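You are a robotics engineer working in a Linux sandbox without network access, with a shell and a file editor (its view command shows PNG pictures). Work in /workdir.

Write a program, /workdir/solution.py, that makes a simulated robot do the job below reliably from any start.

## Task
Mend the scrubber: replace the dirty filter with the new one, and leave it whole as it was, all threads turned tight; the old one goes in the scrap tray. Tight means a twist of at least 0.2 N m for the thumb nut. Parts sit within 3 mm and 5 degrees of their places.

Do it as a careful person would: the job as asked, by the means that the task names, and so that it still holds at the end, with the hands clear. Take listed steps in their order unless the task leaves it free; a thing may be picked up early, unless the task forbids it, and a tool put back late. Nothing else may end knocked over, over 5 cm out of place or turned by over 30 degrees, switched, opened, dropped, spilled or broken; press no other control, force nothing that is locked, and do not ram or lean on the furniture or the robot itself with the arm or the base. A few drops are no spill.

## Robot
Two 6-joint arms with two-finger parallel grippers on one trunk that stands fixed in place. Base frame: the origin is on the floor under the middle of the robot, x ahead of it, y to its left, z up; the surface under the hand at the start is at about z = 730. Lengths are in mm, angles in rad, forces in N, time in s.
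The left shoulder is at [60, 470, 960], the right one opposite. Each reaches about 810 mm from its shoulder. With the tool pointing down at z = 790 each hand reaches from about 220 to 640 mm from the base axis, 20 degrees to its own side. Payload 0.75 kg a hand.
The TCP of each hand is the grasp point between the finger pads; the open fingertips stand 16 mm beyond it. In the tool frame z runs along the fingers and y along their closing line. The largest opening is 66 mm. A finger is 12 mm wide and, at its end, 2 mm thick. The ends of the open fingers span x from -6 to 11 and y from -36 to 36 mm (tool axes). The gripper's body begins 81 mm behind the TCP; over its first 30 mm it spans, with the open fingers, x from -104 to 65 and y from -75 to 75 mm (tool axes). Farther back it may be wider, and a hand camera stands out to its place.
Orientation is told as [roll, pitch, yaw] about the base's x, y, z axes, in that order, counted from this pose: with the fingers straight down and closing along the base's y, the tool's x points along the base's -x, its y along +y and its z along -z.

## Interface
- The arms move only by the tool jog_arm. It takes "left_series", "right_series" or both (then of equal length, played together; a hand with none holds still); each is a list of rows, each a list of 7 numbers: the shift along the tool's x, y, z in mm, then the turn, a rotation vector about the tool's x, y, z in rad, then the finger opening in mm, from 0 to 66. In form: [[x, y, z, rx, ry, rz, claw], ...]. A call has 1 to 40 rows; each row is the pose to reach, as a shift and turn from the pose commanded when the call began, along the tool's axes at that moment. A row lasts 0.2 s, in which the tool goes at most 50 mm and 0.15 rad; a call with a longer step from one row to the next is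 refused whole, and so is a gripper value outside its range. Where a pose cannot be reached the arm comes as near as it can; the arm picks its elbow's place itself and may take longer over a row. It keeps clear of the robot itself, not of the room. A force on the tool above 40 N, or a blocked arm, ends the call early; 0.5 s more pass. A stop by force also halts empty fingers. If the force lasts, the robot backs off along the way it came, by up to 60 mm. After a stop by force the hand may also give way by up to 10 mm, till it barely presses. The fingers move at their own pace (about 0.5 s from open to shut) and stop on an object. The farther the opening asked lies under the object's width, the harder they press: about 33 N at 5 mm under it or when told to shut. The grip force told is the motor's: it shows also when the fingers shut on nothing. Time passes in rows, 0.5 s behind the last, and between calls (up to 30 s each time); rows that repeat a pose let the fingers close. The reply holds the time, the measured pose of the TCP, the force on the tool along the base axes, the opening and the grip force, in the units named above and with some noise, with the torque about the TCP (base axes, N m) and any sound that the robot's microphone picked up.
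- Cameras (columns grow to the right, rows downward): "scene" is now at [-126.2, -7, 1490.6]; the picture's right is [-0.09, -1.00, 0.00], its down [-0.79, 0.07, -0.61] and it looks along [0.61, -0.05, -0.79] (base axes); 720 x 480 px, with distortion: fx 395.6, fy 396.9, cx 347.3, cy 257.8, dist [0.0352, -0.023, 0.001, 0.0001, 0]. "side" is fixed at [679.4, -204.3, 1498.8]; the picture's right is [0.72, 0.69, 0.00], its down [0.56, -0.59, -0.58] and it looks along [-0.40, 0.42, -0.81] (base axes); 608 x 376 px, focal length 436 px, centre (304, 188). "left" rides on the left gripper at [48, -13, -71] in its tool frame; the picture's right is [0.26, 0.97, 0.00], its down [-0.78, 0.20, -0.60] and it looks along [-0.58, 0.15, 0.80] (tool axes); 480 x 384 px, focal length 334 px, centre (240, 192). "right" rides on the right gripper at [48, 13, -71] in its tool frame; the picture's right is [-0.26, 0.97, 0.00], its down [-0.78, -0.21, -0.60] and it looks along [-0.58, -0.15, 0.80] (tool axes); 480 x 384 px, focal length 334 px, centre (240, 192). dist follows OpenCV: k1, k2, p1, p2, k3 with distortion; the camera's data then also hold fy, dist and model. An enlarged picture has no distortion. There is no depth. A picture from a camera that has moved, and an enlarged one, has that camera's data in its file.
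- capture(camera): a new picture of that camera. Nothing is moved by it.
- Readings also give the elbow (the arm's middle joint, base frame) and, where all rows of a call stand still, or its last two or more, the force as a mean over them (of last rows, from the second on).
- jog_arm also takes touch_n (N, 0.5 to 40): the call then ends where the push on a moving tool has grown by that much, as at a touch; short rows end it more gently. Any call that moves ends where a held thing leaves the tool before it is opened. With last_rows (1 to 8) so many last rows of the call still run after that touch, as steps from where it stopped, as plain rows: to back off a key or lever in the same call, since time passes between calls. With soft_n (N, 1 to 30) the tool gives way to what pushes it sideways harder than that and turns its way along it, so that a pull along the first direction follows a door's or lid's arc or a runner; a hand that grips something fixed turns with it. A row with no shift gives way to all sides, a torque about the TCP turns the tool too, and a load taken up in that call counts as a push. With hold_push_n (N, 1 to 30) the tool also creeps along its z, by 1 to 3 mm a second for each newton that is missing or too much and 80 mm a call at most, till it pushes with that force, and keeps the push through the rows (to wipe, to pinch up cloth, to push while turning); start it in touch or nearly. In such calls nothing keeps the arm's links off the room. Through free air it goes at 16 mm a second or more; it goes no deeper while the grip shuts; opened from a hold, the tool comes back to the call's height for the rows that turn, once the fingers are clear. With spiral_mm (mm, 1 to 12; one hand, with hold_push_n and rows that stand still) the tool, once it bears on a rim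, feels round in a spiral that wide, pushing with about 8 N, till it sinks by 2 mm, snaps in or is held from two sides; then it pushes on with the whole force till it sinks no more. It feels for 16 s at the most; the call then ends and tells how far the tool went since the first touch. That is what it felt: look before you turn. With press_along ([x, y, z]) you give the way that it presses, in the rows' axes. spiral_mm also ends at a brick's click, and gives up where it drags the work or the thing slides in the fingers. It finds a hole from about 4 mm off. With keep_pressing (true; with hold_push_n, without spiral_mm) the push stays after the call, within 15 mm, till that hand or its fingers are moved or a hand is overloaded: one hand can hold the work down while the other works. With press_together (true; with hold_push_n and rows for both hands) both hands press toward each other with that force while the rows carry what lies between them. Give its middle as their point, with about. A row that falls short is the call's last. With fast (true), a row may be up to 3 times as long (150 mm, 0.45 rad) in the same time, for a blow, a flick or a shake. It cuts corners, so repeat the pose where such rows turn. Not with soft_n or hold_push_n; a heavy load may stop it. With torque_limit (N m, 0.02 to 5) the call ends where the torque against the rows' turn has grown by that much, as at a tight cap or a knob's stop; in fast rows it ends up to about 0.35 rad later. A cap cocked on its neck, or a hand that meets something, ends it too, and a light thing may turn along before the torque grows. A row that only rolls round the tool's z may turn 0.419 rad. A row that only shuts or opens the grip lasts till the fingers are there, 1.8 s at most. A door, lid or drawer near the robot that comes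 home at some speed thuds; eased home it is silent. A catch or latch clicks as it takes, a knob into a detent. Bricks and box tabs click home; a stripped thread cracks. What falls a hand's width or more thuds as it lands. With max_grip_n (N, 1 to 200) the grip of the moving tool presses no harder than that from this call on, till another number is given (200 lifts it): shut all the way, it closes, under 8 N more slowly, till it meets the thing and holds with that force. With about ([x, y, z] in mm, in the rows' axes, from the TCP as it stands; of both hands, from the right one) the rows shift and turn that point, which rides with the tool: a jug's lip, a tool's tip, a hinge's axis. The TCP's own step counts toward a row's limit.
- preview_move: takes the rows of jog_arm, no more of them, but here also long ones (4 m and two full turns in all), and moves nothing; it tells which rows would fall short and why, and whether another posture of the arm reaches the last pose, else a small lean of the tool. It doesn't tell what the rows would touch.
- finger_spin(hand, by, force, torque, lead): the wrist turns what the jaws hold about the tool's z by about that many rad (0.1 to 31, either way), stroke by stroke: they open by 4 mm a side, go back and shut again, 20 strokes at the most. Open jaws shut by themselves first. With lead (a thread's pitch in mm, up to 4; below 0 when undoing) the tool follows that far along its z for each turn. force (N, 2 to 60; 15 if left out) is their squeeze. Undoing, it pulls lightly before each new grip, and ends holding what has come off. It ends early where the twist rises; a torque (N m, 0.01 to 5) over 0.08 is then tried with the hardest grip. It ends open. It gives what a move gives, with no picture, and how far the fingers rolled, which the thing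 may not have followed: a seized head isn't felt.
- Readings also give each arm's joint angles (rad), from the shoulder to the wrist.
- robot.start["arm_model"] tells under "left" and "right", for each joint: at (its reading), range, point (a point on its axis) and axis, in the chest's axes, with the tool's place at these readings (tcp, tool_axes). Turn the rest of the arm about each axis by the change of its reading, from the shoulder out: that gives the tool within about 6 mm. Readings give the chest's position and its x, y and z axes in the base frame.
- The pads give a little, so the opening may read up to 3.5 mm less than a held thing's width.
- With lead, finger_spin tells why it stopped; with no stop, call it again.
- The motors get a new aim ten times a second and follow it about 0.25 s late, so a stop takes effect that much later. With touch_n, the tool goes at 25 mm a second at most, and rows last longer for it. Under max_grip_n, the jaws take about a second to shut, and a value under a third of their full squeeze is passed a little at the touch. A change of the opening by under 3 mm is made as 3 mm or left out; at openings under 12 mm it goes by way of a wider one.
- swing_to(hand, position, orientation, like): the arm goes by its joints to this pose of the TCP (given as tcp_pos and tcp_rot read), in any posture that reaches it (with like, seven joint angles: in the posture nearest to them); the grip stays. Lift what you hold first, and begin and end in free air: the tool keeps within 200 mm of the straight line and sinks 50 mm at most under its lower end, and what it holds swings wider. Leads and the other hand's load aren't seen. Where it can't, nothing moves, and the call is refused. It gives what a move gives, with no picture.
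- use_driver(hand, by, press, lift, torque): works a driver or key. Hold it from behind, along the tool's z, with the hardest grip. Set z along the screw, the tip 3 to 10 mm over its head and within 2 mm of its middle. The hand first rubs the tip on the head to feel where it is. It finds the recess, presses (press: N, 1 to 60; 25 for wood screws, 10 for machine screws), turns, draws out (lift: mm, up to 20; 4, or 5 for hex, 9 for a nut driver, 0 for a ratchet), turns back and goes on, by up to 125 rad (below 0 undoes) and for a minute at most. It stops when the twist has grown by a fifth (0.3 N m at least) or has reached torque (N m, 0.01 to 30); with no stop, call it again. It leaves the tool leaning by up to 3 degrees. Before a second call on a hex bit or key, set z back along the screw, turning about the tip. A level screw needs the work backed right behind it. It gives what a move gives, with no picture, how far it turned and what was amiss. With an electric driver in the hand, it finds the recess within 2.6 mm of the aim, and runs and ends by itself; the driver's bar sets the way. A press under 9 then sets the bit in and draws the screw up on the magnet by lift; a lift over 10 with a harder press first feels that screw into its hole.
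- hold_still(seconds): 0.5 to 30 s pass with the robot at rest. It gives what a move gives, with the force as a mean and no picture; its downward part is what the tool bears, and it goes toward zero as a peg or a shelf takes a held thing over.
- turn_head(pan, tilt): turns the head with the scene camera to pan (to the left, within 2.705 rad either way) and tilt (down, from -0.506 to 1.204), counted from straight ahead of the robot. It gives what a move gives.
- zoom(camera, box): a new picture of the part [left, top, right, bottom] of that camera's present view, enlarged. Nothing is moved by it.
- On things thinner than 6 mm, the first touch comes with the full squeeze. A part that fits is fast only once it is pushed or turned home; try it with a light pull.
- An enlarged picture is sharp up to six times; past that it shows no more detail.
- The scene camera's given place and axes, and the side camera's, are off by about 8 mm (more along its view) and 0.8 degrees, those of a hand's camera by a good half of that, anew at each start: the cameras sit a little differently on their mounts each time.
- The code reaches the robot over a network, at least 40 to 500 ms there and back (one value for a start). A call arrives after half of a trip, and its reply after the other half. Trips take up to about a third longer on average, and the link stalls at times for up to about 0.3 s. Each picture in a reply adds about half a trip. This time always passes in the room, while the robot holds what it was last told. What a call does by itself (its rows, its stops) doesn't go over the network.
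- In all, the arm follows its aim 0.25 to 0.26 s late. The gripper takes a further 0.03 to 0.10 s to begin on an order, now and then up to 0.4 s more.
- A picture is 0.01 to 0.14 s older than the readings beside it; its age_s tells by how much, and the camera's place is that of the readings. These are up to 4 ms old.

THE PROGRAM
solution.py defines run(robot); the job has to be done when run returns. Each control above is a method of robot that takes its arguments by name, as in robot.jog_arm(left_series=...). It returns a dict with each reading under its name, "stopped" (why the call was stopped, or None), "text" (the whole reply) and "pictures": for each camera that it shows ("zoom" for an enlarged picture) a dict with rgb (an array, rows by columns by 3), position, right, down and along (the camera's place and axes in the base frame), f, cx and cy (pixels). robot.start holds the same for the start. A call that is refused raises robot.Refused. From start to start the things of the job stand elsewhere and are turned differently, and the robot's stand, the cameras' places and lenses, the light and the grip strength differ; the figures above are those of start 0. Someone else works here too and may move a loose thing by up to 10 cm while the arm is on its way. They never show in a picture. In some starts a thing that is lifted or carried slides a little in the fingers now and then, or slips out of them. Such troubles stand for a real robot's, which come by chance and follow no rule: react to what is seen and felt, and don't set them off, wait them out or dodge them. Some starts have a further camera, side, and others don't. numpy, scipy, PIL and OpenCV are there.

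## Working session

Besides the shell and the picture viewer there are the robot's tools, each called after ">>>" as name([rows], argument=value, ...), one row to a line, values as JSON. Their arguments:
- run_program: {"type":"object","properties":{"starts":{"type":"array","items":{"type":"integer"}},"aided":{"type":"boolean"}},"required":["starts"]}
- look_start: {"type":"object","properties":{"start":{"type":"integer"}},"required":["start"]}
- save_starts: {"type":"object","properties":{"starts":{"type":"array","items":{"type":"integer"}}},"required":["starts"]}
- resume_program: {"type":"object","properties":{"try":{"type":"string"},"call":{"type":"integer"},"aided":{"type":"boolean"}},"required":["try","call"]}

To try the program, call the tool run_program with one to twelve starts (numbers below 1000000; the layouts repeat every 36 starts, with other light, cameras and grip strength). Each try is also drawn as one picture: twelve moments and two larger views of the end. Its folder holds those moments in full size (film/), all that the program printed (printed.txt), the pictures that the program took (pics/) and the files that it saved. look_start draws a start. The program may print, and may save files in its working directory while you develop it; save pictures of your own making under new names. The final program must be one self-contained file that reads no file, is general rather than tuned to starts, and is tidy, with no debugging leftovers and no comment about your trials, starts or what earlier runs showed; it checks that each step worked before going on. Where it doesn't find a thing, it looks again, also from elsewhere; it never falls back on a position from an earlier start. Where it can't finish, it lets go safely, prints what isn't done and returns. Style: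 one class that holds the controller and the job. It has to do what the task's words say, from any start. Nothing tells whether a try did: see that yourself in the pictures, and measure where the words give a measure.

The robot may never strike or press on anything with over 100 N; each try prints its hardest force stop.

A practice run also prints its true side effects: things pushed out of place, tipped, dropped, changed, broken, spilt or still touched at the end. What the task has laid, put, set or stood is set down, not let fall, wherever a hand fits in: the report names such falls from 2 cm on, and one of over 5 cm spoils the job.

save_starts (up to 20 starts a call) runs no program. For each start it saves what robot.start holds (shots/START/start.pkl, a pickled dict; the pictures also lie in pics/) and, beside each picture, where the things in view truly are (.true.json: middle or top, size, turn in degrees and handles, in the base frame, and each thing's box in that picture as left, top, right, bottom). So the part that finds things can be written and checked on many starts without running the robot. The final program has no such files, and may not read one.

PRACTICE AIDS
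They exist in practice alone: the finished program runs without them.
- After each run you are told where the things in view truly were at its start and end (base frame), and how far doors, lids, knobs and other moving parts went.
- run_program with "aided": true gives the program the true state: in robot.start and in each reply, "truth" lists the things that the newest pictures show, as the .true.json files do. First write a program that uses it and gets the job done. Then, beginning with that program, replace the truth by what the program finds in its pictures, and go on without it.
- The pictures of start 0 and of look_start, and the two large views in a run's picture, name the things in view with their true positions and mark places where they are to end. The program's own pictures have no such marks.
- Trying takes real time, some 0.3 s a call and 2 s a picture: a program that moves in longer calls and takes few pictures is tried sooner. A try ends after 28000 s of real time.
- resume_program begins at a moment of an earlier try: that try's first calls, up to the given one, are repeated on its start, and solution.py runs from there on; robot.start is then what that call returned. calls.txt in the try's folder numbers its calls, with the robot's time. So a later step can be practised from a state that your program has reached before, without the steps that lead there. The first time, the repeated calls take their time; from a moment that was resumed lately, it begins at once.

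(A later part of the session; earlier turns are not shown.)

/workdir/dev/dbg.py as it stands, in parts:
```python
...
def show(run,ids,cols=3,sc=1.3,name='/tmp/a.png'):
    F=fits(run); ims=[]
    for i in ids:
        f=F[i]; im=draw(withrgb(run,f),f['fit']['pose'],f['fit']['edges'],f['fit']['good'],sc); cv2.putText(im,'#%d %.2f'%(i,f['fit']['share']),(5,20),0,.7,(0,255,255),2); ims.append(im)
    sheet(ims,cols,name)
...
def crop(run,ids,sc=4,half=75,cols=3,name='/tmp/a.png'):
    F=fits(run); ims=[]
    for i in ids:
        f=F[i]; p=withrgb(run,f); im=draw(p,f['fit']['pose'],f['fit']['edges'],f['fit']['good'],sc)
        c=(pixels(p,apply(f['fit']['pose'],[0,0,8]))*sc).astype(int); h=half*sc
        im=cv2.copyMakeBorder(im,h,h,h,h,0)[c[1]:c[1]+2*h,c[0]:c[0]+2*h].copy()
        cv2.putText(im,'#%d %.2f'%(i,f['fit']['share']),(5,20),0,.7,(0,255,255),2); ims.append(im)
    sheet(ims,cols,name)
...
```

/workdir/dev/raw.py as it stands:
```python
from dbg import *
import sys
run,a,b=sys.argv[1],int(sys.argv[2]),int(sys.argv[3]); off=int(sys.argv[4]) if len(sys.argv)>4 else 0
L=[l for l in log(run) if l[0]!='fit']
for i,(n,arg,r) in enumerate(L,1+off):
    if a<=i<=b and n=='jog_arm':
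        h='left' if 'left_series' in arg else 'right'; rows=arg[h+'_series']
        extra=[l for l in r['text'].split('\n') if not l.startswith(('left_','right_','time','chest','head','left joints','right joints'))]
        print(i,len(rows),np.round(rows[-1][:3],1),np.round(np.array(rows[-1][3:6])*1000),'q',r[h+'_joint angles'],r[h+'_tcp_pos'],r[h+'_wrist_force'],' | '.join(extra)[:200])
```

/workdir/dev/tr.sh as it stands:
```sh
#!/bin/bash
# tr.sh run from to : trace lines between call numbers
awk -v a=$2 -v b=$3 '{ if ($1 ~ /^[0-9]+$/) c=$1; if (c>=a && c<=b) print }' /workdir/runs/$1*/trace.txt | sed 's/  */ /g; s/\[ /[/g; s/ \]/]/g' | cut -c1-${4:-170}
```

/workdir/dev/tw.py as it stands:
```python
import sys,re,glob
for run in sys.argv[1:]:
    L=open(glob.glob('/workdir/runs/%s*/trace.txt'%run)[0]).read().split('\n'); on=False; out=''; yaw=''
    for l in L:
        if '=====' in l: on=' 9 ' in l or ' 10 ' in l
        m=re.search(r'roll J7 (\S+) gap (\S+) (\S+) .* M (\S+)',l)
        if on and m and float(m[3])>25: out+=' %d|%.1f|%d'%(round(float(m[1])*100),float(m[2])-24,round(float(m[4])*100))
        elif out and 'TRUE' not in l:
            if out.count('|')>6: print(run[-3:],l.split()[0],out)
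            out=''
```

View /workdir/runs/020_start85/film.png

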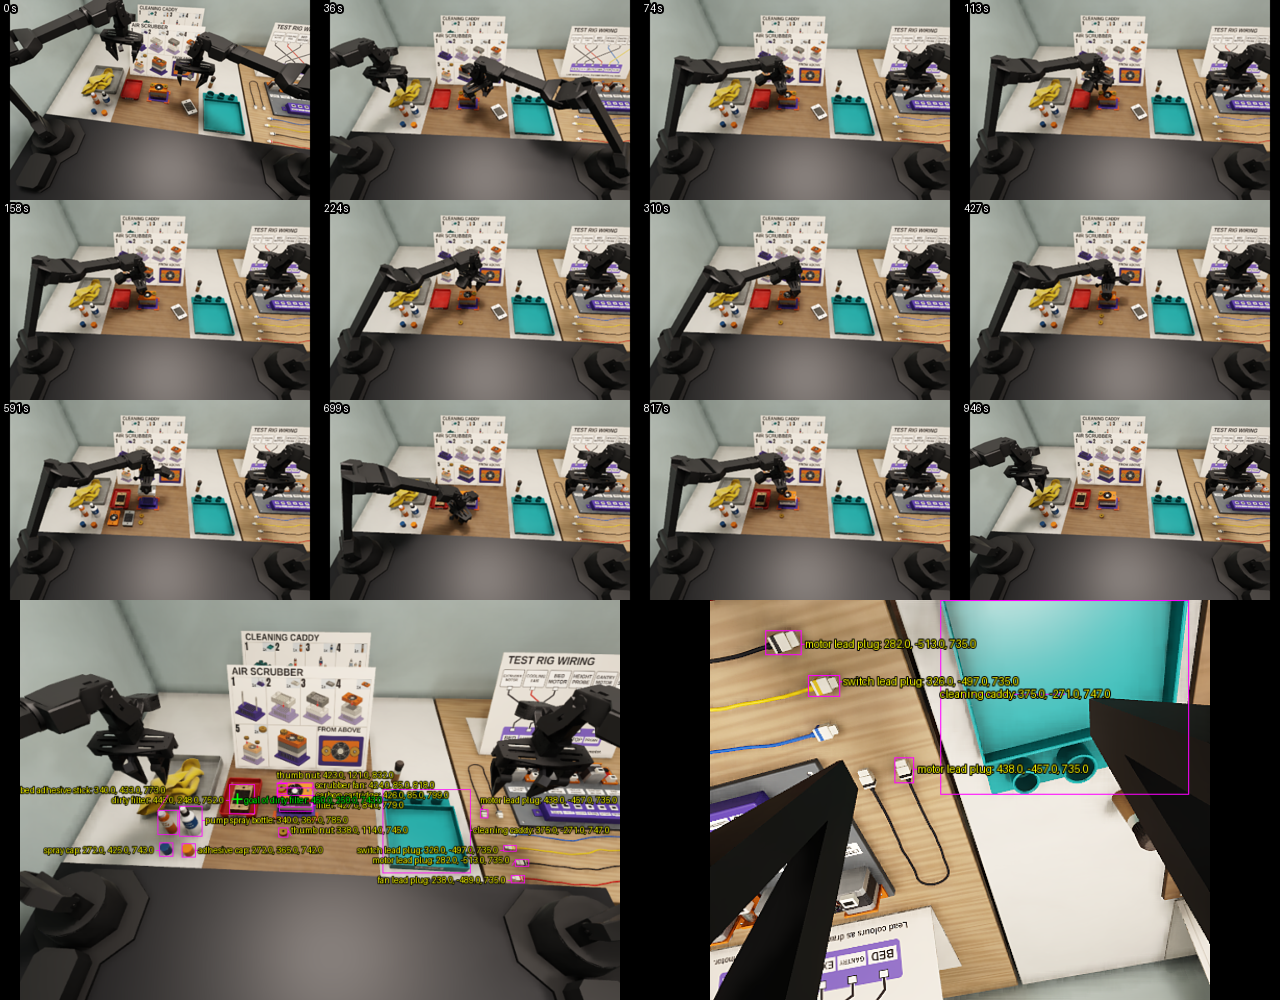

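```bash
cd /workdir/dev; ./tr.sh 020_start81 120 188 150; echo; ./tr.sh 020_start75 470 500 150
```

```text
120 t208 lift 1 -1.7
122 t212 sight left True #33 0.66 [0.7 0.2 0.1 -0. 0. -0.1] s1 [477.5 86.8 738.9] -89.6 [-12 8 -16 16 47 18] 
122 t212 rise 5.79 exp 6.05 #34 0.54 [0.7 0. -0.3 0.1 0.1 0.]
125 t216 settle 2 True [0.9 0.4 1.5 -0.4 -0.3 0.1]
126 t219 roll J7 -2.745 gap 25.5 8.7 F [-4.5, 2.9, 1.0] M 0.01 [476.9 122.7 849.]
128 t223 TRUE nut 481,120,835,-65,0
128 t223 roll J7 2.732 gap 25.5 9.0 F [-2.2, 1.6, 8.2] M -0.04 [478.1 123.3 847.6]
132 t228 lift 2 3.0
134 t231 sight left True #35 0.78 [0.5 0.1 0.1 -0.1 0.1 -0.] s0 [477.8 86.6 739.] -89.7 [-12 8 -16 16 47 15] 
134 t231 rise 7.15 exp 6.60 #36 0.56 [0.3 -0.5 0.6 -0.1 0.2 -0.]
137 t235 settle 2 True [-0.5 0.3 -1.8 0.2 0. 0.1]
138 t236 TRUE nut 480,120,835,-67,0
138 t236 roll J7 0.000 gap 24.4 33.1 F [-3.7, 5.2, 1.5] M -0.02 [479.2 121.4 852.4]
140 t239 TRUE nut 480,120,837,-67,0
141 t240 TRUE nut 482,118,843,-67,1
141 t240 lift 2 1.8
142 t240 hold left nut True #37 0.51 [0.6 -0. -1.8 -0.2 -0.3 0.] [-1.2 -0.1 -3.3 -0.2 -0.2 0.]
142 t240 sight left True #38 0.80 [0. -0. -0.2 -0. 0.1 0.1] s0 [477.8 86.5 739.] -89.6 [-12 8 -16 16 47 15] [-33.5 2.1 12.]
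143 t240 spots scrap tray 0.35 [493.9 250.7 741.2] y-0 t0.0
143 t240 spots new filter 0.70 [427.6 -95. 737.6] y84 t0.0; 0.07 [629.7 -67.3 739.5] y-88 t0.0; 0.07 [633.5 -15.3 739.6] y-91 t0.0; 0.05 [367.4 -166.7
143 t240 place left nut [342.6 115.5 739.] y0 t0.0
144 t247 TRUE nut 345,114,786,-28,0
145 t247 hold left nut True #44 0.54 [0.4 0.2 -0.5 0.1 -1.3 -0.] [-0.8 0. -3.7 -0.1 -1.4 0.]
146 t248 TRUE nut 345,115,777,-28,2
146 t248 settle 1 True [-0.7 -1.2 0.8 -0.2 0.1 0.2]
147 t252 TRUE nut 344,113,746,-28,1
147 t252 move press [344.8 114.9 762.] [-0.3 0.6 -3.5 -0. 0.2 0.1] [-1.2, 3.0, 12.2]
151 t256 look left left nut True #45 0.55 [-1.4 -0.7 1.8 -0.3 0.3 -0.] [341.4 114. 738.7] y0 t0.0
151 t256 ===== 2 take off the right nut
153 t265 sight left True #46 0.77 [-0. 0. -0.5 0. 0.1 -0.] s0 [477.9 86.3 739.] -89.6 [-12 7 -17 16 48 16] 
155 t268 settle 2 True [-0.3 -0.3 -2.4 0.6 0.5 0.1]
156 t268 sight left True #47 0.76 [-0. 0.2 -0. 0. -0. -0.] s0 [477.9 86.3 739.] -89.6 [-12 7 -17 16 48 16] 
157 t268 sight left True #48 0.76 [0. -0. -0. 0. -0. -0.] s0 [477.9 86.4 739.] -89.6 [-12 7 -17 16 48 16] 
157 t268 rise -0.92 exp 0.00 #49 0.57 [-0. -0.3 -0.9 -0. -0.2 0.]
159 t272 settle 1 True [0.2 0.6 -2.7 -0.1 -0. -0.]
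160 t273 roll J7 -2.749 gap 24.6 32.8 F [1.9, -0.7, 7.1] M 0.0 [476.6 50.4 847.]
162 t276 TRUE nut 480,48,830,-39,0
162 t276 roll J7 -1.853 gap 24.6 32.5 F [-6.9, 7.0, 4.7] M -0.06 [476.7 49.4 846.8]
167 t282 lift 3 -0.5
169 t284 sight left True #50 0.77 [-0. 0.1 0.1 0.1 0. -0.] s0 [477.9 86.4 739.] -89.7 [-12 7 -17 16 48 16] 
169 t284 rise 0.41 exp 0.14 #51 0.52 [0.2 0.2 0.3 -0. -0.1 0.]
172 t288 settle 2 True [0.6 -0. -2.8 -0.2 -0.3 0.2]
173 t290 roll J7 -2.745 gap 24.9 7.8 F [-8.6, 8.9, -0.8] M -0.03 [478.5 50.7 846.6]
175 t295 TRUE nut 480,48,830,-91,0
175 t295 roll J7 2.733 gap 25.2 9.2 F [0.7, 0.0, 6.5] M -0.03 [479. 50.5 839.]
178 t299 lift 1 -1.9
180 t302 sight left True #52 0.62 [-0.6 -0.2 -0.2 -0.4 -0.2 0.5] s6 [478. 86.7 739.] -89.3 [-11 7 -17 16 47 16] 
180 t302 rise 0.66 exp 1.08 #53 0.53 [0.3 -0.3 -0.4 0.1 -0.2 -0.]
182 t306 settle 1 True [-0.6 -0.4 -1.7 -0.1 0. 0.4]
183 t308 roll J7 -2.754 gap 25.2 8.3 F [0.1, 0.9, 2.3] M 0.06 [478. 50.9 841.4]
185 t313 STOP row 14 (left hand): the held thing left the tool
185 t313 TRUE base 475,87,791,-90,6; fan 472,89,820,-89,6; cart 474,88,801,-89,6; old 476,87,781,-90,6; nut 470,52,837,166,6
>>> Trying again: the left hand was stopped.
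186 t314 TRUE base 480,87,789,-91,3; fan 481,88,818,-91,3; cart 481,87,799,-91,3; old 480,86,779,-91,3; nut 480,54,836,171,3
187 t317 move [471.6 41.3 889.5] [1.4 -2.6 -0.1 1.8 1.5 -0.2] [8.3, -9.9, 0.5]
187 t317 ===== 2 take off the right nut

470 t788 TRUE nut 434,67,847,98,3
473 t792 TRUE nut 431,70,847,98,2
474 t793 settle 4 True [0.3 0. 4. 0.3 0.1 -0.1]
475 t796 TRUE nut 432,69,838,97,2
475 t796 dab [-1.8 1.9 0.2 0.8 0.7 -0.] [-5.5, 5.7, 9.3] h 7.8
476 t796 hold left nut True #141 0.52 [0.1 0.1 0. 0.4 1.4 0.] [-1.9 -0.1 0. -0.1 1.5 -0.3]
476 t796 sight left True #142 0.84 [-0.2 -0.4 -0.3 -0.3 0.2 0.1] s2 [431.5 32.2 739.6] -90.2 [15 8 -14 -29 -1 49] [-33.9 2.2 8.1]
477 t798 TRUE nut 434,68,846,97,1
477 t798 lift 1 0.3
478 t799 TRUE nut 431,68,848,97,2
478 t799 settle 1 True [0.7 1.4 -2.1 0.3 0.5 0.2]
479 t800 TRUE nut 431,68,850,97,2
480 t801 TRUE nut 433,69,850,97,2
481 t802 settle 2 True [-0.5 -0.2 0. 0.1 -0. 0.1]
482 t805 TRUE fan 432,35,815,-90,0; nut 431,71,835,97,0
482 t805 dab [-0.9 -0.2 2.3 -0. -0.3 -0.4] [-7.8, 7.8, 7.5] h 5.6
483 t805 hold left nut True #143 0.58 [-0.4 -0.2 -0. -0. 0.4 0.] [-2.2 -0.3 0.1 -0.2 1.9 -0.3]
483 t805 sight left True #144 0.76 [0.1 1.5 0.4 0.3 0. -0.] s4 [432.2 32.1 739.5] -90.3 [15 9 -15 -29 0 48] [-35.9 0.1 5.4]
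484 t806 TRUE new 432,34,776,-90,0
485 t808 TRUE nut 431,71,835,12,0
485 t808 roll J7 1.264 gap 24.5 33.0 F [1.5, -0.5, 6.7] M 0.02 [433.2 69.5 850.2]
489 t813 lift 2 1.0
491 t814 sight left True #145 0.57 [1. 0.4 1.3 -0.1 0.1 0.7] s5 [432.3 31.6 739.6] -90.0 [15 10 -14 -29 0 48] 
491 t814 rise 5.9 exp 6.00 #146 0.60 [-0.2 -0.3 -0.1 0. 0. -0.]
494 t819 settle 2 True [-0.4 0.4 -0.4 0.2 0.3 0.1]
495 t821 roll J7 2.745 gap 25.2 7.5 F [-1.7, 2.3, 1.9] M -0.01 [432.9 65.4 850.8]
497 t826 STOP row 10 (left hand): the held thing left the tool
497 t826 TRUE base 441,34,792,-90,13; fan 448,34,821,-90,13; cart 444,34,803,-90,13; new 439,33,783,-90,13; nut 452,70,841,9,13
>>> Trying again: the left hand was stopped.
498 t827 TRUE base 451,34,796,-90,23; fan 463,34,823,-90,23; cart 456,34,806,-90,23; new 448,33,788,-90,23; nut 470,70,842,10,23
499 t830 TRUE base 433,34,788,-90,5; fan 436,34,818,-90,5; cart 434,34,799,-90,5; new 432,34,779,-90,5; nut 437,70,838,9,5
499 t830 move [432.9 65.9 892.8] [0.4 -0. -0.1 0.1 0. 0.] [-0.4, 0.0, -2.5]
499 t830 ===== 9 tighten the left nut
```

```bash
cd /workdir/dev; ./tr.sh 020_start112 565 660 150; python tw.py 020_start112 020_start90 020_start75 020_start79
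```

```text
565 t888 sight left True #157 0.64 [-0.7 -0. -0.3 -0.2 0.7 -0.2] s4 [437.9 36. 738.7] -90.8 [23 11 -9 -74 -37 22] 
565 t888 rise 0.43 exp 0.63 #158 0.61 [-0. -0.2 -0.2 -0.1 0.1 0.]
569 t894 settle 3 True [0.1 -0.3 1. -0.8 -0.8 -0.2]
570 t896 roll J7 2.752 gap 25.3 7.5 F [1.2, -0.6, 2.8] M -0.05 [437.8 71.5 844.]
572 t900 TRUE nut 431,71,829,137,0
572 t900 roll J7 -2.730 gap 25.5 8.3 F [-1.6, 2.1, 1.5] M 0.15 [438. 71.8 841.4]
575 t904 lift 1 3.5
577 t907 sight left True #159 0.64 [-0.4 -0.1 0.1 -0.1 0.4 -0.1] s2 [437.9 35.8 738.8] -90.8 [23 11 -9 -74 -38 22] 
577 t907 rise -0.02 exp 0.00 #160 0.62 [0. -0.3 -0. 0. 0. -0.]
579 t910 settle 1 True [-0.3 0.5 -1.3 -0.4 -0.6 -0.]
580 t912 roll J7 2.744 gap 25.2 8.0 F [-3.4, 1.5, 2.9] M 0.0 [438.4 71. 845.1]
582 t917 STOP row 14 (left hand): the held thing left the tool
582 t917 TRUE base 426,39,792,-90,6; fan 424,41,821,-90,6; cart 426,40,803,-91,6; new 427,38,783,89,6; nut 423,78,833,109,6
>>> Trying again: the left hand was stopped.
583 t919 TRUE base 430,35,785,-90,0; fan 431,35,815,-90,0; cart 431,35,796,-90,0; new 431,35,776,90,0; nut 430,71,829,109,0
584 t922 move [446.4 74.4 884.8] [1.2 -1.5 0.2 -0. -0.2 -0.2] [-0.8, 1.2, -3.0]
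584 t922 ===== 9 tighten the left nut
587 t932 sight left True #161 0.66 [0. 0.6 -0.1 0.2 0. 0.5] s2 [438.1 35.8 738.8] -90.5 [23 11 -10 -73 -37 21] 
588 t934 settle 1 True [-1.1 -0.3 -0.8 -0. 0.2 0.]
589 t934 sight left True #162 0.66 [-0.2 -0.1 -0.5 0.1 0.2 0.1] s1 [438. 35.7 738.8] -90.4 [23 11 -10 -73 -37 21] 
590 t934 sight left True #163 0.66 [0.1 -0.1 0.2 0.2 0. 0.1] s1 [437.8 35.7 738.8] -90.3 [23 11 -10 -73 -37 21] 
590 t934 rise 0.53 exp 0.00 #164 0.62 [0.3 -0.3 0.5 0.1 0.1 0.]
597 t944 settle 6 True [-0.6 1. 1.1 -0. -0.4 -0.]
598 t946 roll J7 2.744 gap 25.3 8.6 F [-2.1, 1.7, 2.5] M 0.0 [438.6 70.3 843.2]
600 t949 STOP row 5 (left hand): the held thing left the tool
600 t949 TRUE base 432,35,787,-90,2; fan 434,35,816,-90,2; cart 433,35,797,-91,2; new 432,35,777,89,2; nut 434,71,831,109,2
>>> Trying again: the left hand was stopped.
601 t950 TRUE base 430,35,785,-90,0; fan 431,35,815,-90,0; cart 431,35,796,-91,0; new 431,35,776,89,0; nut 431,71,829,109,0
602 t953 move [429.7 64.8 883.3] [-0.6 -1.8 0.4 -0.1 0.2 -0.2] [-1.1, 0.6, -3.6]
602 t953 ===== 9 tighten the left nut
604 t956 sight left True #165 0.64 [-0. -0.1 0.4 -0.2 0.1 -0.2] s1 [437.8 35.7 738.8] -90.5 [23 11 -9 -73 -37 21] 
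605 t958 settle 1 True [-1.3 -0.8 -0.9 0.1 -0. -0.4]
606 t958 sight left True #166 0.64 [-0.7 -0.4 -0.9 -0.1 0.3 -0.3] s2 [437.8 35.7 738.9] -90.6 [23 10 -10 -73 -38 21] 
607 t958 sight left True #167 0.65 [-0.1 0.1 0.7 -0. 0.2 -0.1] s2 [437.8 35.6 738.9] -90.6 [23 11 -10 -73 -38 21] 
607 t958 rise 1.01 exp 0.00 #168 0.61 [0.3 0. 1. 0.1 0.2 -0.]
612 t965 settle 4 True [0.1 0.4 1.5 -0.3 -0.5 0.]
613 t967 roll J7 2.752 gap 25.3 8.4 F [5.6, -5.6, -0.2] M 0.02 [438.1 71.2 845.4]
615 t972 roll J7 -2.733 gap 25.3 9.0 F [-1.8, 1.6, 1.2] M 0.16 [439.1 71.4 840.5]
618 t975 lift 1 -0.8
620 t978 sight left True #169 0.66 [-0.2 -0.1 0.3 -0. 0.2 -0.3] s1 [437.8 35.6 739.] -90.8 [23 11 -10 -72 -38 21] 
620 t978 rise 0.2 exp 0.00 #170 0.58 [0.1 -0.3 0.2 0.1 -0. 0.]
623 t982 settle 2 True [-0.2 0.6 0.6 -0.7 -0.7 -0.1]
624 t984 roll J7 2.750 gap 24.8 32.8 F [-1.8, 2.2, 3.3] M 0.02 [437.4 72.1 844.1]
626 t986 roll J7 2.605 gap 24.8 33.0 F [-2.0, 1.5, 5.8] M 0.22 [437.2 72.8 843.6]
627 t987 roll J7 2.551 gap 24.8 33.2 F [-5.8, 5.3, 3.9] M 0.24 [437.5 72.6 843.8]
628 t988 roll J7 2.489 gap 24.7 32.7 F [-4.5, 5.6, 4.7] M 0.26 [437.5 72.7 843.6]
629 t990 TRUE nut 431,71,829,107,0
629 t990 roll J7 2.431 gap 24.5 33.2 F [-1.1, 0.1, 8.4] M 0.23 [437.7 72.3 843.5]
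630 t991 roll J7 2.367 gap 24.5 33.3 F [-3.9, 2.7, 4.9] M 0.28 [437.7 72.3 843.4]
631 t992 roll J7 2.308 gap 24.7 33.7 F [-3.4, 2.7, 5.6] M 0.24 [437.8 72.4 843.2]
632 t994 roll J7 2.255 gap 24.7 33.0 F [-1.1, 0.6, 7.6] M 0.28 [437.9 72.3 843.]
633 t995 roll J7 2.196 gap 24.7 33.0 F [-3.9, 3.0, 3.9] M 0.33 [437.8 72.6 843.]
633 t995 wrench 0.283
636 t998 lift 1 -0.3
638 t999 sight left True #171 0.63 [-0.1 -0. 0. -0.1 0.3 -0.2] s1 [437.9 35.3 738.9] -90.9 [23 12 -10 -72 -39 21] 
638 t999 rise -0.32 exp 0.00 #172 0.60 [-0.1 -0.5 -0.3 0. -0.1 0.]
641 t1003 settle 2 True [0. -0.6 -0.5 -0.9 -0.8 -0.1]
642 t1004 roll J7 2.747 gap 24.8 33.0 F [1.4, -1.5, 5.2] M 0.03 [437.3 73.3 844.2]
644 t1006 roll J7 2.604 gap 24.8 32.9 F [-5.3, 4.5, 4.9] M 0.23 [437.4 73.4 843.7]
645 t1008 TRUE nut 431,71,829,105,0
645 t1008 roll J7 2.546 gap 24.8 32.9 F [-5.4, 6.4, 5.8] M 0.23 [437.3 73.6 843.6]
646 t1009 roll J7 2.482 gap 24.8 33.2 F [-2.3, 1.7, 6.2] M 0.21 [437.6 73.7 843.4]
647 t1010 roll J7 2.421 gap 24.7 33.1 F [-3.0, 2.6, 5.9] M 0.32 [437.8 73.8 843.2]
648 t1012 roll J7 2.361 gap 24.5 32.9 F [-3.0, 1.5, 5.5] M 0.26 [437.8 73.8 843.1]
649 t1013 roll J7 2.306 gap 24.5 32.8 F [-3.0, 3.6, 4.5] M 0.24 [437.9 74. 843.]
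650 t1014 roll J7 2.244 gap 24.7 33.0 F [-4.0, 4.1, 4.4] M 0.27 [438.3 73.9 842.9]
651 t1015 roll J7 2.185 gap 24.7 32.9 F [-4.1, 3.5, 4.7] M 0.33 [438.3 74. 842.7]
651 t1015 wrench 0.280
654 t1019 lift 1 -1.1
656 t1020 sight left True #173 0.63 [-0.6 -0.5 -0.1 -0.2 0.4 -0.2] s2 [437.9 35.3 739.] -90.9 [23 12 -10 -72 -39 21] 
656 t1020 rise 0.26 exp 0.00 #174 0.56 [0.1 -0.1 0.3 0.1 0. -0.]
657 t1022 ===== 10 tighten the right nut
657 t1022 plan right nut left 0 [1.2 0. 21.8] [346.1 67.6 738.9] y-45 t0.0
659 t1028 look left right nut True #175 0.75 [3.2 -1.4 -1.5 -0.7 -0.1 0.] [346.9 64.7 738.4] y-45 t0.0
112 633  275|0.8|2 260|0.8|22 255|0.8|24 249|0.7|26 243|0.5|23 237|0.5|28 231|0.7|24 226|0.7|28 220|0.7|33
112 651  275|0.8|3 260|0.8|23 255|0.8|23 248|0.8|21 242|0.7|32 236|0.5|26 231|0.5|24 224|0.7|27 218|0.7|33
t90 623  274|0.8|-2 260|0.8|29 254|0.8|23 249|0.8|29 243|0.8|26 237|0.6|31 231|0.6|26 224|0.6|22
t90 641  275|0.6|-2 260|0.8|33 255|0.6|29 248|0.8|23 242|0.8|26 236|0.6|29 230|0.6|18 224|0.4|22
```

```bash
cd /workdir/dev; sed -n '/# The nuts/,/# The job/p' v4/job.py; grep -l finger_spin ../runs/*/calls.txt
```

```text
    # The nuts

    def over_nut(self, nut, x, rise, reading):
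        """The left tool's pose that grips a nut on a stud while the last joint has this reading."""
        pose = self.on_stack(x, rise) @ self.hold_for(nut)
        return pose @ level(self.posture(self.left, pose)[5] - reading)

    def reach_nut(self, nut, reading):
        """Brings the open left hand round a nut that is on its stud."""
        arm = self.left
        self.rest(self.right)
        self.open_for(arm, nut)
        self.travel(arm, self.over_nut(nut, nut.stud, nut.rise + 32, reading))
        self.sight(arm)
        self.settle(arm, self.over_nut(nut, nut.stud, nut.rise + 14, reading), 2, 4)
        if not self.sight(arm):
            self.expect(not self.sight_again(), 'the scrubber has shifted')
            raise RuntimeError('the scrubber does not look as it should')
        if self.nut_rise(nut) is None:
            nut.pose, nut.stud, nut.lost = self.on_stack(nut.stud), None, True
            raise InterruptedError(f'the {nut.name} is not on its stud')
        self.centre_on(nut, reading)

    def centre_on(self, nut, reading):
        self.bear(self.left)
        self.expect(self.settle(self.left, self.over_nut(nut, nut.stud, nut.rise, reading), 0.9, 2.5, 0.1, 0.025, 14),
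                    f'the hand did not come round the {nut.name}')

    def grip_nut(self, nut, force):
        self.expect(abs(self.grip(self.left, 0, force) + 1 - nut.width) < 4, f'the fingers did not close on the {nut.name}')

    def stroke(self, nut, to, force, **options):
        """Grips the nut, bears on it so that the scrubber stays down, and turns the last joint to this reading."""
        arm, start = self.left, self.left.q[5]
        self.grip_nut(nut, force)
        self.bear(arm, 1.2)
        self.roll(arm, to, **options)
        nut.rise = max(nut.rise + (arm.q[5] - start) * PITCH / (2 * np.pi), 0)

    def regrip(self, nut, reading):
        """Opens, turns back well clear of the fan, sees how high the nut stands and comes round it again."""
        arm = self.left
        self.grip(arm, self.opening(nut))
        self.lift(arm, self.over_nut(nut, nut.stud, nut.rise + 7, reading)[2, 3])
        self.roll(arm, reading)
        rise = self.nut_rise(nut)
        self.expect(rise is not None, f'the {nut.name} is not seen on its stud')
        nut.rise = np.clip(nut.rise + 0.3 * (rise - nut.rise), 0, None)
        self.centre_on(nut, reading)
        return rise

    def unscrew(self, nut):
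        """Turns a nut off its stud and keeps it in the hand; once it is loose, a light grip does not rock the scrubber."""
        arm, x, seen = self.left, nut.stud, nut.rise
        self.reach_nut(nut, -STROKE)
        for _ in range(18):
            if seen < 0.3 or seen < 1 and nut.rise > 1.5:
                self.stroke(nut, 0.9 - STROKE, 200)
                self.regrip(nut, -STROKE)
            self.stroke(nut, STROKE, LIGHT)
            if nut.rise > THREAD + 0.9:
                self.grip(arm, 0)
                tool = self.tool(arm)
                arm.load, arm.held, nut.stud = nut, inv(tool) @ level(yaw_of(tool), self.on_stack(x, THREAD)[:3, 3]), None
                self.lift(arm, tool[2, 3] + 8)
                picture = self.snap(arm)
                self.check_hold(arm, picture)
                if self.sight(arm, picture):
                    return arm
                self.lower(arm, shift(z=-7) @ self.tool(arm))
                arm.load, nut.stud, nut.rise = None, x, THREAD - 1
            seen = self.regrip(nut, -STROKE)
        raise InterruptedError(f'the {nut.name} does not come off')

    def start_nut(self, arm, x):
        """Sets the nut in the hand on a stud; a first touch beside the hole tells how deep the nut sits in the fingers."""
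        nut, tip = arm.load, STUD_TOP - self.stack_top(self.layers)

        def goal(z, aside=0j):
            tool = self.over_nut(nut, x, z, STROKE)
            return shift(*(self.on_stack(x, z) - tool @ arm.held)[:3, 3]) @ tool @ shift(aside.real, aside.imag)

        def measure(depth_doubt):
            picture = self.snap(arm)
            self.expect(self.check_hold(arm, picture, depth_doubt) and self.sits_well(arm), f'the {nut.name} has slid in the fingers')
            self.sight(arm, picture)

        self.travel(arm, goal(35))
        self.settle(arm, goal(tip + 7), 2, 3)
        measure(2)
        self.dab(arm, goal(tip, 3.2j), 8, 0.1)
        measure(2)
        self.expect(abs(self.height_on_studs(arm) - tip) < 4.5, f'the {nut.name} did not meet its stud')
        eye = self.tool(arm) @ self.mount(arm)
        arm.held = inv(self.tool(arm)) @ at_height(nut, self.load_pose(arm), eye, self.on_stack(z=tip)[2, 3])
        for aside in np.r_[0, 0.7 * DABS[:7]]:
            self.lift(arm, self.tool(arm)[2, 3] + 6)
            self.dab(arm, goal(tip, aside), 8, 0.1)
            measure(0.03)
            *off, rise = (inv(self.on_stack(x)) @ self.load_pose(arm))[:3, 3]
            if rise < tip - 1.3 and np.hypot(*off) < 2.5:
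                arm.load, nut.stud, nut.rise = None, x, THREAD
                self.regrip(nut, STROKE)
                return
        raise InterruptedError(f'the {nut.name} did not find its stud')

    def run_down(self, nut):
        """Turns a started nut down to the fan with a light grip."""
        for _ in range(13):
            if nut.rise < 0.7:
                return
            self.stroke(nut, -STROKE, LIGHT, torque_limit=0.12)
            self.regrip(nut, STROKE)
        self.set_aside(self.unscrew(nut))
        raise InterruptedError(f'the {nut.name} did not run down its thread')

    def tighten(self, nut):
        """Turns a nut with the full grip, in ever smaller steps, until the twist shows that it is tight."""
        arm = self.left
        for _ in range(4):
            self.grip_nut(nut, 200)
            twists, firm_since = [0.1, 0.1], None
            while arm.q[5] > 0.3 - STROKE:
                by = np.clip(0.9 * (TIGHT - max(twists[-2:])), 0.035, 0.25)
                self.play_rows(arm, [level(by / 2)] + [level(by)] * 2)
                arm.aim[5] = arm.q[5]
                twists.append(self.read(arm, 'moment')[2])
                twist, best = np.mean(twists[-2:]), np.convolve(twists, (0.5, 0.5)).max()
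                firm_since = firm_since or twist > TIGHT / 2 and len(twists)
                if twist > TIGHT or firm_since and len(twists) > firm_since + 20 and best > TIGHT - 0.05:
                    self.grip(arm, self.opening(nut))
                    nut.rise = 0.0
                    rise = self.nut_rise(nut)
                    if rise is not None and rise > 1.5:
                        nut.rise = rise
                        self.reach_nut(nut, -STROKE)
                        self.set_aside(self.unscrew(nut))
                        raise InterruptedError(f'the {nut.name} bound on its thread')
                    self.move(arm, shift(z=34) @ self.tool(arm), pace=7)
                    return
                if firm_since and len(twists) > firm_since + 20:
                    break
            self.regrip(nut, STROKE)
        raise RuntimeError(f'the {nut.name} could not be turned tight')

    # The job
../runs/007_start3/calls.txt
../runs/008_start3/calls.txt
../runs/016_start100/calls.txt
```

```bash
cd /workdir/dev; python raw.py 020_start75 492 498; python raw.py 020_start85 618 625;  python raw.py 020_start81 170 186; cat dbg.py | head -50
```

```text
492 1 [-3.1  0.7 16.5] [-12. -27.  -1.] q [0.805, 0.777, 0.0, 1.033, 0.035, 1.316, 2.745] [435.1, 71.0, 861.6] [0.8, 0.4, 0.1] 
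493 3 [-2.9  3.1 11.3] [ -7. -28.   7.] q [0.806, 0.787, 0.0, 1.033, 0.035, 1.319, 2.745] [432.9, 71.5, 856.4] [-2.3, 3.3, 0.8] 
494 3 [ 1.5 -0.   2.7] [5. 3. 3.] q [0.81, 0.792, 0.0, 1.033, 0.028, 1.314, 2.745] [432.4, 70.7, 853.0] [-1.9, 2.8, 0.6] 
495 1 [0. 0. 0.] [0. 0. 0.] q [0.812, 0.796, 0.0, 1.03, 0.028, 1.311, 2.745] [432.7, 69.3, 852.0] [-1.7, 2.3, 1.9] 
496 1 [-0.7  0.1  6.6] [ -4. -10.  -0.] q [0.812, 0.799, 0.0, 1.021, 0.026, 1.319, 2.745] [432.8, 69.2, 851.9] [-6.1, 6.9, 4.7] 
497 14 [0. 0. 0.] [   0.    0. -788.] q [0.81, 0.798, 0.0, 1.025, 0.028, 1.319, -0.799] [433.1, 70.3, 852.5] [-4.8, 3.3, -0.6] stopped in row 10 (left hand): the held thing left the tool; the commanded pose is now the measured one
498 1 [0. 0. 0.] [0. 0. 0.] q [0.81, 0.794, 0.0, 1.025, 0.028, 1.319, -0.799] [433.1, 69.7, 853.9] [-3.3, 3.5, -0.5] 
618 1 [-2.7  1.8 13.9] [-14. -24.  -2.] q [0.756, 0.653, 0.0, 1.292, 0.017, 1.19, 2.744] [429.3, 118.0, 853.0] [-2.4, 1.8, -0.3] 
619 3 [-1.3 -0.1 10.5] [ -3. -14.   2.] q [0.756, 0.661, 0.0, 1.292, 0.017, 1.178, 2.744] [430.6, 116.9, 848.3] [-0.1, 0.5, 2.4] 
620 3 [-3.3  0.8  2.3] [ -4. -19.   2.] q [0.756, 0.668, 0.0, 1.292, 0.012, 1.194, 2.747] [428.1, 120.5, 844.8] [-3.1, 2.5, 2.1] 
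621 3 [ 2.6 -1.  -0. ] [ 6. 12.  2.] q [0.756, 0.67, 0.0, 1.292, 0.012, 1.183, 2.747] [429.7, 119.0, 844.1] [0.0, 0.1, 1.8] 
622 1 [0. 0. 0.] [0. 0. 0.] q [0.756, 0.672, 0.0, 1.292, 0.01, 1.183, 2.747] [429.8, 119.1, 843.6] [-2.4, 3.3, 1.0] 
623 1 [-1.4  0.5  6.5] [ -5. -12.  -0.] q [0.756, 0.672, 0.0, 1.292, 0.009, 1.182, 2.747] [430.0, 119.0, 843.6] [-3.8, 5.0, 6.0] 
624 14 [0. 0. 0.] [   0.    0. -786.] q [0.745, 0.675, 0.0, 1.279, 0.003, 1.169, -2.721] [438.1, 120.0, 844.8] [0.1, -0.8, 0.8] stopped in row 14 (left hand): the held thing left the tool; the commanded pose is now the measured one
625 1 [0. 0. 0.] [0. 0. 0.] q [0.745, 0.675, 0.0, 1.279, 0.003, 1.168, -2.719] [438.5, 119.9, 844.9] [1.6, 0.0, -0.1] 
170 1 [-3.7 -1.3 13.7] [ 10. -24.   0.] q [0.805, 1.066, 0.0, 0.497, -0.017, 1.536, -2.747] [478.8, 40.5, 855.6] [4.5, -4.0, 0.7] 
171 3 [-1.4 -3.7 15.4] [  8. -20.  -5.] q [0.803, 1.079, 0.0, 0.501, -0.017, 1.529, -2.751] [479.0, 41.7, 847.2] [-6.8, 7.2, -1.1] 
172 3 [ 0.8 -0.8  0. ] [-1.  2. -5.] q [0.799, 1.082, 0.0, 0.496, -0.016, 1.532, -2.751] [479.7, 42.3, 847.1] [-7.1, 7.4, 1.2] 
173 1 [0. 0. 0.] [0. 0. 0.] q [0.798, 1.086, 0.0, 0.492, -0.017, 1.532, -2.744] [480.8, 43.0, 845.8] [-8.6, 8.9, -0.8] 
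174 1 [-1.5 -0.5  8.9] [  5. -12.  -0.] q [0.798, 1.091, 0.0, 0.497, -0.017, 1.52, -2.744] [481.3, 42.8, 841.1] [3.2, -4.2, 8.4] 
175 14 [0. 0. 0.] [  0.   0. 790.] q [0.798, 1.096, 0.0, 0.496, -0.017, 1.52, 2.733] [481.3, 42.8, 838.2] [0.7, 0.0, 6.5] 
176 1 [ 2.4 -1.2 -8. ] [ 7. 16. -0.] q [0.798, 1.098, 0.0, 0.492, -0.016, 1.524, 2.742] [481.0, 42.9, 838.4] [-5.9, 5.6, 0.0] 
177 1 [0. 0. 0.] [0. 0. 0.] q [0.799, 1.096, 0.0, 0.497, -0.012, 1.52, 2.745] [480.2, 42.2, 838.0] [3.9, -6.5, 6.7] 
178 3 [  5.3  -2.9 -29.8] [20. 46. -1.] q [0.799, 1.066, 0.0, 0.515, -0.017, 1.515, 2.747] [481.1, 42.0, 850.2] [9.7, -9.3, -0.2] 
179 14 [0. 0. 0.] [   0.    0. -786.] q [0.798, 1.065, 0.0, 0.499, -0.017, 1.522, -2.745] [483.1, 40.9, 856.3] [7.1, -7.2, -0.6] 
181 1 [-2.9 -0.9 16.1] [  9. -22.   0.] q [0.798, 1.063, 0.0, 0.501, -0.016, 1.515, -2.747] [484.0, 40.0, 857.0] [2.5, -3.4, 1.1] 
182 3 [-5.4 -0.2 13.6] [ 12. -29.   3.] q [0.798, 1.077, 0.0, 0.506, -0.017, 1.522, -2.754] [481.2, 43.3, 846.5] [-7.4, 6.9, -0.7] 
183 1 [0. 0. 0.] [0. 0. 0.] q [0.798, 1.086, 0.0, 0.508, -0.017, 1.518, -2.754] [480.1, 43.6, 840.3] [0.1, 0.9, 2.3] 
184 1 [-1.9 -0.5 11.4] [  6. -14.   0.] q [0.798, 1.086, 0.0, 0.518, -0.017, 1.51, -2.754] [480.3, 43.4, 837.9] [-2.7, 2.3, 6.3] 
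185 14 [0. 0. 0.] [  0.   0. 779.] q [0.813, 1.096, 0.0, 0.476, -0.007, 1.511, 2.744] [476.7, 30.8, 844.4] [4.8, -7.1, 1.3] stopped in row 14 (left hand): the held thing left the tool; the commanded pose is now the measured one
186 1 [0. 0. 0.] [0. 0. 0.] q [0.817, 1.089, 0.0, 0.476, -0.012, 1.524, 2.744] [475.1, 31.1, 848.5] [-5.5, 6.1, -0.7] 
from lib import *
import pickle,glob
np.set_printoptions(precision=2,suppress=True,linewidth=200)
def draw(p,pose,edges,good=None,sc=1,im=None,gam=0.7):
    if im is None: im=cv2.resize(np.uint8(255*(p['rgb'][...,::-1]/255.)**gam),None,fx=sc,fy=sc,interpolation=cv2.INTER_CUBIC)
    for i,q in enumerate(pixels(p,apply(pose,edges[:,:3]))):
        if abs(q).max()<5000: cv2.circle(im,tuple(int(v) for v in np.round((q+.5)*sc-.5)),1,(0,255,0) if good is None or len(good)!=len(edges) or good[i]>.5 else (255,0,255),-1)
    return im
def rectify(p,pose,z=0,s=8,a=56,b=36,gam=0.7):
    X,Y=np.meshgrid(np.arange(-a,a,1/s),np.arange(b,-b,-1/s))
    u=pixels(p,apply(pose,np.stack([X,Y,z+0*X],-1))).astype(np.float32)
    return np.uint8(255*(cv2.remap(np.ascontiguousarray(p['rgb'][...,::-1]),u,None,cv2.INTER_CUBIC)/255.)**gam)
def sheet(ims,cols=4,name='/tmp/a.png',size=None):
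    size=size or ims[0].shape[1::-1]
    ims=[cv2.resize(i,size,interpolation=cv2.INTER_AREA) for i in ims]; ims+=[ims[0]*0]*(-len(ims)%cols)
    cv2.imwrite(name,np.vstack([np.hstack(ims[r:r+cols]) for r in range(0,len(ims),cols)]))
def log(run): return pickle.load(open(glob.glob('/workdir/runs/%s*/log.pkl'%run)[0],'rb'))
def fits(run): return [l[1] for l in log(run) if l[0]=='fit']
def show(run,ids,cols=3,sc=1.3,name='/tmp/a.png'):
    F=fits(run); ims=[]
    for i in ids:
        f=F[i]; im=draw(withrgb(run,f),f['fit']['pose'],f['fit']['edges'],f['fit']['good'],sc); cv2.putText(im,'#%d %.2f'%(i,f['fit']['share']),(5,20),0,.7,(0,255,255),2); ims.append(im)
    sheet(ims,cols,name)
import functools,os
@functools.lru_cache(None)
def picmap(run):
    d=glob.glob('/workdir/runs/%s*'%run)[0]
    files=sorted([g for g in glob.glob(d+'/pics/*.png') if not os.path.basename(g).startswith('000')],key=lambda g:int(os.path.basename(g).split('_')[0]))
    L=[l for l in log(run) if l[0]!='fit']
    first=min([l[1]['call'] for l in log(run) if l[0]=='fit' ][:1])
    calls=[i+1 for i,l in enumerate(L) if l[0] in('capture','zoom')]
    off=first-[c for c in calls][0] if first>20 else 0
    return [c+off for c in calls],files[-len(calls):]
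def withrgb(run,f):
    calls,files=picmap(run)
    g=[files[max(i for i,c in enumerate(calls) if c<=f['call'])]]
    p=dict(f['pic'],rgb=np.ascontiguousarray(cv2.imread(g[0])[...,::-1]))
    if 'mask' in p: p['mask']=np.unpackbits(p['mask'])[:p['rgb'].shape[0]*p['rgb'].shape[1]].reshape(p['rgb'].shape[:2])>0
    return p
def crop(run,ids,sc=4,half=75,cols=3,name='/tmp/a.png'):
    F=fits(run); ims=[]
    for i in ids:
        f=F[i]; p=withrgb(run,f); im=draw(p,f['fit']['pose'],f['fit']['edges'],f['fit']['good'],sc)
        c=(pixels(p,apply(f['fit']['pose'],[0,0,8]))*sc).astype(int); h=half*sc
        im=cv2.copyMakeBorder(im,h,h,h,h,0)[c[1]:c[1]+2*h,c[0]:c[0]+2*h].copy()
        cv2.putText(im,'#%d %.2f'%(i,f['fit']['share']),(5,20),0,.7,(0,255,255),2); ims.append(im)
    sheet(ims,cols,name)
if __name__=='__main__':
    import sys; ids=[int(a) for a in sys.argv[2:]]; show(sys.argv[1],ids,3 if len(ids)>4 else 2,1.2 if len(ids)>4 else 1.6)
```

```bash
cd /workdir/dev; ./tr.sh 020_start75 500 615 130 | grep -v "sight\|lift"
```

```text
503 t840 settle 2 True [-0.1 0.1 -2.5 -0.5 0.1 0.1]
505 t840 rise 5.38 exp 5.98 #150 0.50 [-0.7 0.8 -0.6 -0.1 -0.2 -0.]
508 t845 settle 2 True [0. -0.1 -0.8 -0.6 -0.6 -0.2]
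509 t847 roll J7 2.742 gap 25.2 7.7 F [-1.0, 0.7, 4.0] M 0.01 [437.1 67.1 851.9]
511 t851 TRUE nut 437,71,837,62,4
511 t851 roll J7 -2.737 gap 25.5 8.4 F [-0.3, 2.1, 3.4] M 0.08 [437.5 69. 846.8]
517 t860 rise 3.62 exp 5.10 #152 0.48 [-1.7 1. -1.5 -0.2 -0.3 0.]
520 t864 settle 2 True [0.5 0.3 0.5 -0.5 -1. -0.2]
521 t866 TRUE base 432,35,788,-90,3; fan 435,35,818,-90,3; cart 434,35,799,-90,3; new 432,35,779,-90,3; nut 435,72,837,62,3
521 t866 roll J7 2.747 gap 25.5 8.1 F [-2.3, 3.8, 0.5] M 0.0 [436.1 66.8 850.2]
523 t870 TRUE nut 437,71,836,111,4
523 t870 roll J7 -2.738 gap 25.5 8.1 F [3.8, 0.5, 3.5] M 0.01 [438.2 68.2 846.9]
525 t872 TRUE base 433,34,788,-90,5; fan 436,34,818,-90,5; cart 435,34,799,-90,5; new 432,34,779,-90,5
529 t879 rise 3.55 exp 3.86 #154 0.57 [-0.8 1.4 -0.3 -0.2 0.1 0.]
536 t888 settle 6 True [0.8 0.6 0.3 -0. -0. 0.2]
537 t891 roll J7 2.749 gap 25.5 8.6 F [4.5, -4.5, 0.5] M -0.07 [435.8 68.3 850.1]
539 t895 TRUE nut 437,71,835,155,4
539 t895 roll J7 -2.740 gap 25.5 8.5 F [-0.4, 0.5, 2.5] M 0.02 [436.7 69. 846.2]
545 t904 rise 2.2 exp 2.91 #156 0.59 [-0.4 1. -0.7 -0.2 -0.2 -0.]
548 t908 settle 2 True [-0.3 0. 0. -0.1 -0. -0.]
549 t910 roll J7 2.744 gap 25.5 8.5 F [-1.0, 2.0, 2.5] M -0.01 [436. 67.5 847.7]
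551 t914 TRUE nut 436,72,834,-161,4
551 t914 roll J7 -2.737 gap 25.2 9.4 F [1.0, 0.6, 4.5] M 0.08 [437.2 69.4 843.4]
557 t923 rise 2.22 exp 1.86 #158 0.54 [-0.3 1. 0.4 -0.3 -0.1 0.]
561 t928 settle 3 True [0.2 0. 1.9 -0.3 -0.3 0.1]
562 t930 TRUE nut 436,71,834,-163,4
562 t930 roll J7 2.747 gap 25.5 8.0 F [-1.7, 4.0, 1.0] M -0.05 [437.9 66.6 846.]
564 t935 TRUE nut 437,70,833,-117,4
564 t935 roll J7 -2.745 gap 25.2 10.0 F [3.6, 1.1, 4.9] M 0.04 [438.9 67.8 842.4]
569 t942 rise 0.84 exp 1.08 #160 0.59 [-0. 0.8 -0.2 -0.1 -0. 0.]
571 t945 settle 1 True [-0.8 0.5 -0.3 0.2 0.1 -0.1]
572 t947 roll J7 2.748 gap 25.5 8.5 F [4.7, -2.6, 6.0] M 0.01 [437.8 67.5 843.5]
574 t952 TRUE fan 433,35,818,-90,4; cart 433,34,799,-90,4; nut 435,72,832,-72,4
574 t952 roll J7 -2.744 gap 25.2 9.8 F [-0.7, 2.4, 5.6] M 0.09 [437.5 69. 839.1]
575 t953 TRUE base 432,35,788,-90,3; new 431,34,779,-90,3
580 t960 rise 1.2 exp 0.15 #162 0.52 [-0.6 0.2 1.1 -0.1 -0.2 0.]
583 t965 settle 2 True [0.7 -0.2 1.1 -0.1 -0.3 -0.3]
584 t967 roll J7 2.750 gap 25.5 7.5 F [3.5, -3.2, 8.3] M -0.01 [438.1 66.3 844.9]
586 t972 STOP row 14 (left hand): the held thing left the tool
586 t972 TRUE base 431,41,791,-83,0; fan 430,40,821,-83,0; cart 431,40,802,-83,0; new 430,40,782,-83,0; nut 427,76,835,83,0
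>>> Trying again: the left hand was stopped.
588 t976 move [443.1 68.3 884.6] [0.4 -0.5 0.3 -0.2 -0.1 0.] [-0.1, 1.2, -3.3]
588 t976 ===== 9 tighten the left nut
593 t991 settle 2 True [0.8 -0.9 2.7 -0.5 0.1 -0.1]
>>> Trying again: the scrubber has shifted.
598 t1003 ===== 9 tighten the left nut
602 t1011 settle 2 True [1.2 -1. 2.8 -0.9 -0.8 -0.1]
604 t1011 rise -1.02 exp 0.41 #170 0.55 [-0.6 -0. -1.4 0.1 -0.1 -0.]
608 t1019 settle 3 True [0.3 -0.2 -0.7 -1. -1. 0.]
609 t1022 roll J7 2.750 gap 25.2 8.9 F [1.8, -1.7, 3.1] M 0.03 [427.1 73.9 846.8]
611 t1027 STOP row 14 (left hand): the held thing left the tool
611 t1027 TRUE base 425,45,792,-81,4; fan 423,43,821,-81,4; cart 424,44,802,-81,4; new 424,45,782,-81,4; nut 417,79,837,104,4
>>> Trying again: the left hand was stopped.
612 t1028 TRUE base 427,47,791,-82,0; fan 426,46,821,-82,0; cart 427,46,802,-82,0; new 426,46,782,-82,0; nut 422,82,835,103,0
613 t1031 move [437.7 82.8 884.1] [0.6 0. 0.5 -0.1 -0.3 -0.2] [-0.5, 0.6, -3.0]
613 t1031 ===== 9 tighten the left nut
```

```bash
cd /workdir/dev; python - <<'E'
from dbg import *
crop('020_start75',[143,145,146],sc=3,half=100)
E
```

```text
Traceback (most recent call last):
  File "<stdin>", line 2, in <module>
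  File "/workdir/dev/dbg.py", line 46, in crop
    cv2.putText(im,'#%d %.2f'%(i,f['fit']['share']),(5,20),0,.7,(0,255,255),2); ims.append(im)
    ~~~~~~~~~~~^^^^^^^^^^^^^^^^^^^^^^^^^^^^^^^^^^^^^^^^^^^^^^^^^^^^^^^^^^^^^^^
cv2.error: OpenCV(4.12.0) :-1: error: (-5:Bad argument) in function 'putText'
> Overload resolution failed:
>  - Layout of the output array img is incompatible with cv::Mat
>  - Expected Ptr<cv::UMat> for argument 'img'
```

View /tmp/a.png

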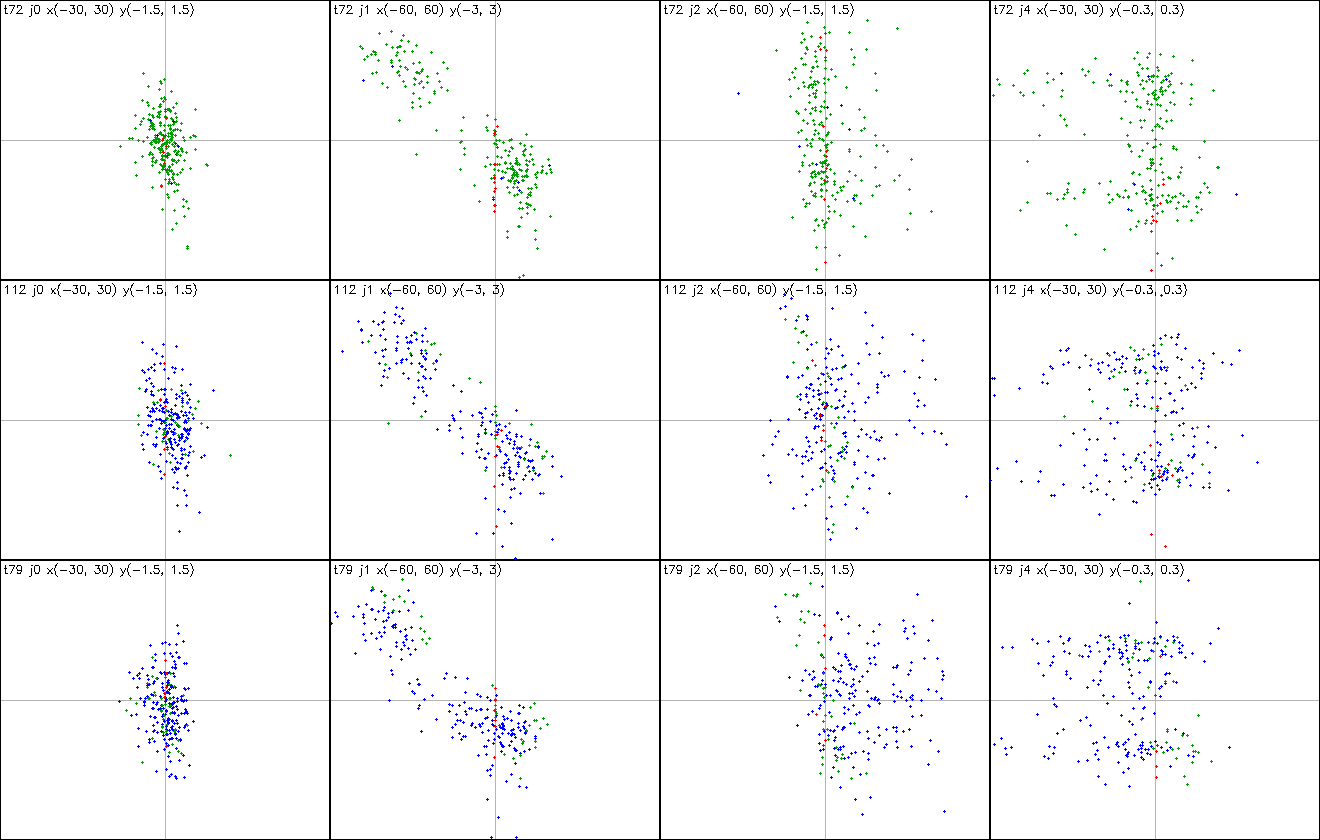

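```bash
cd /workdir/dev; python - <<'E'
from dbg import *
show('020_start75',[143,144,145,146],cols=2,sc=1.5)
E
```

```text
(no output)
```

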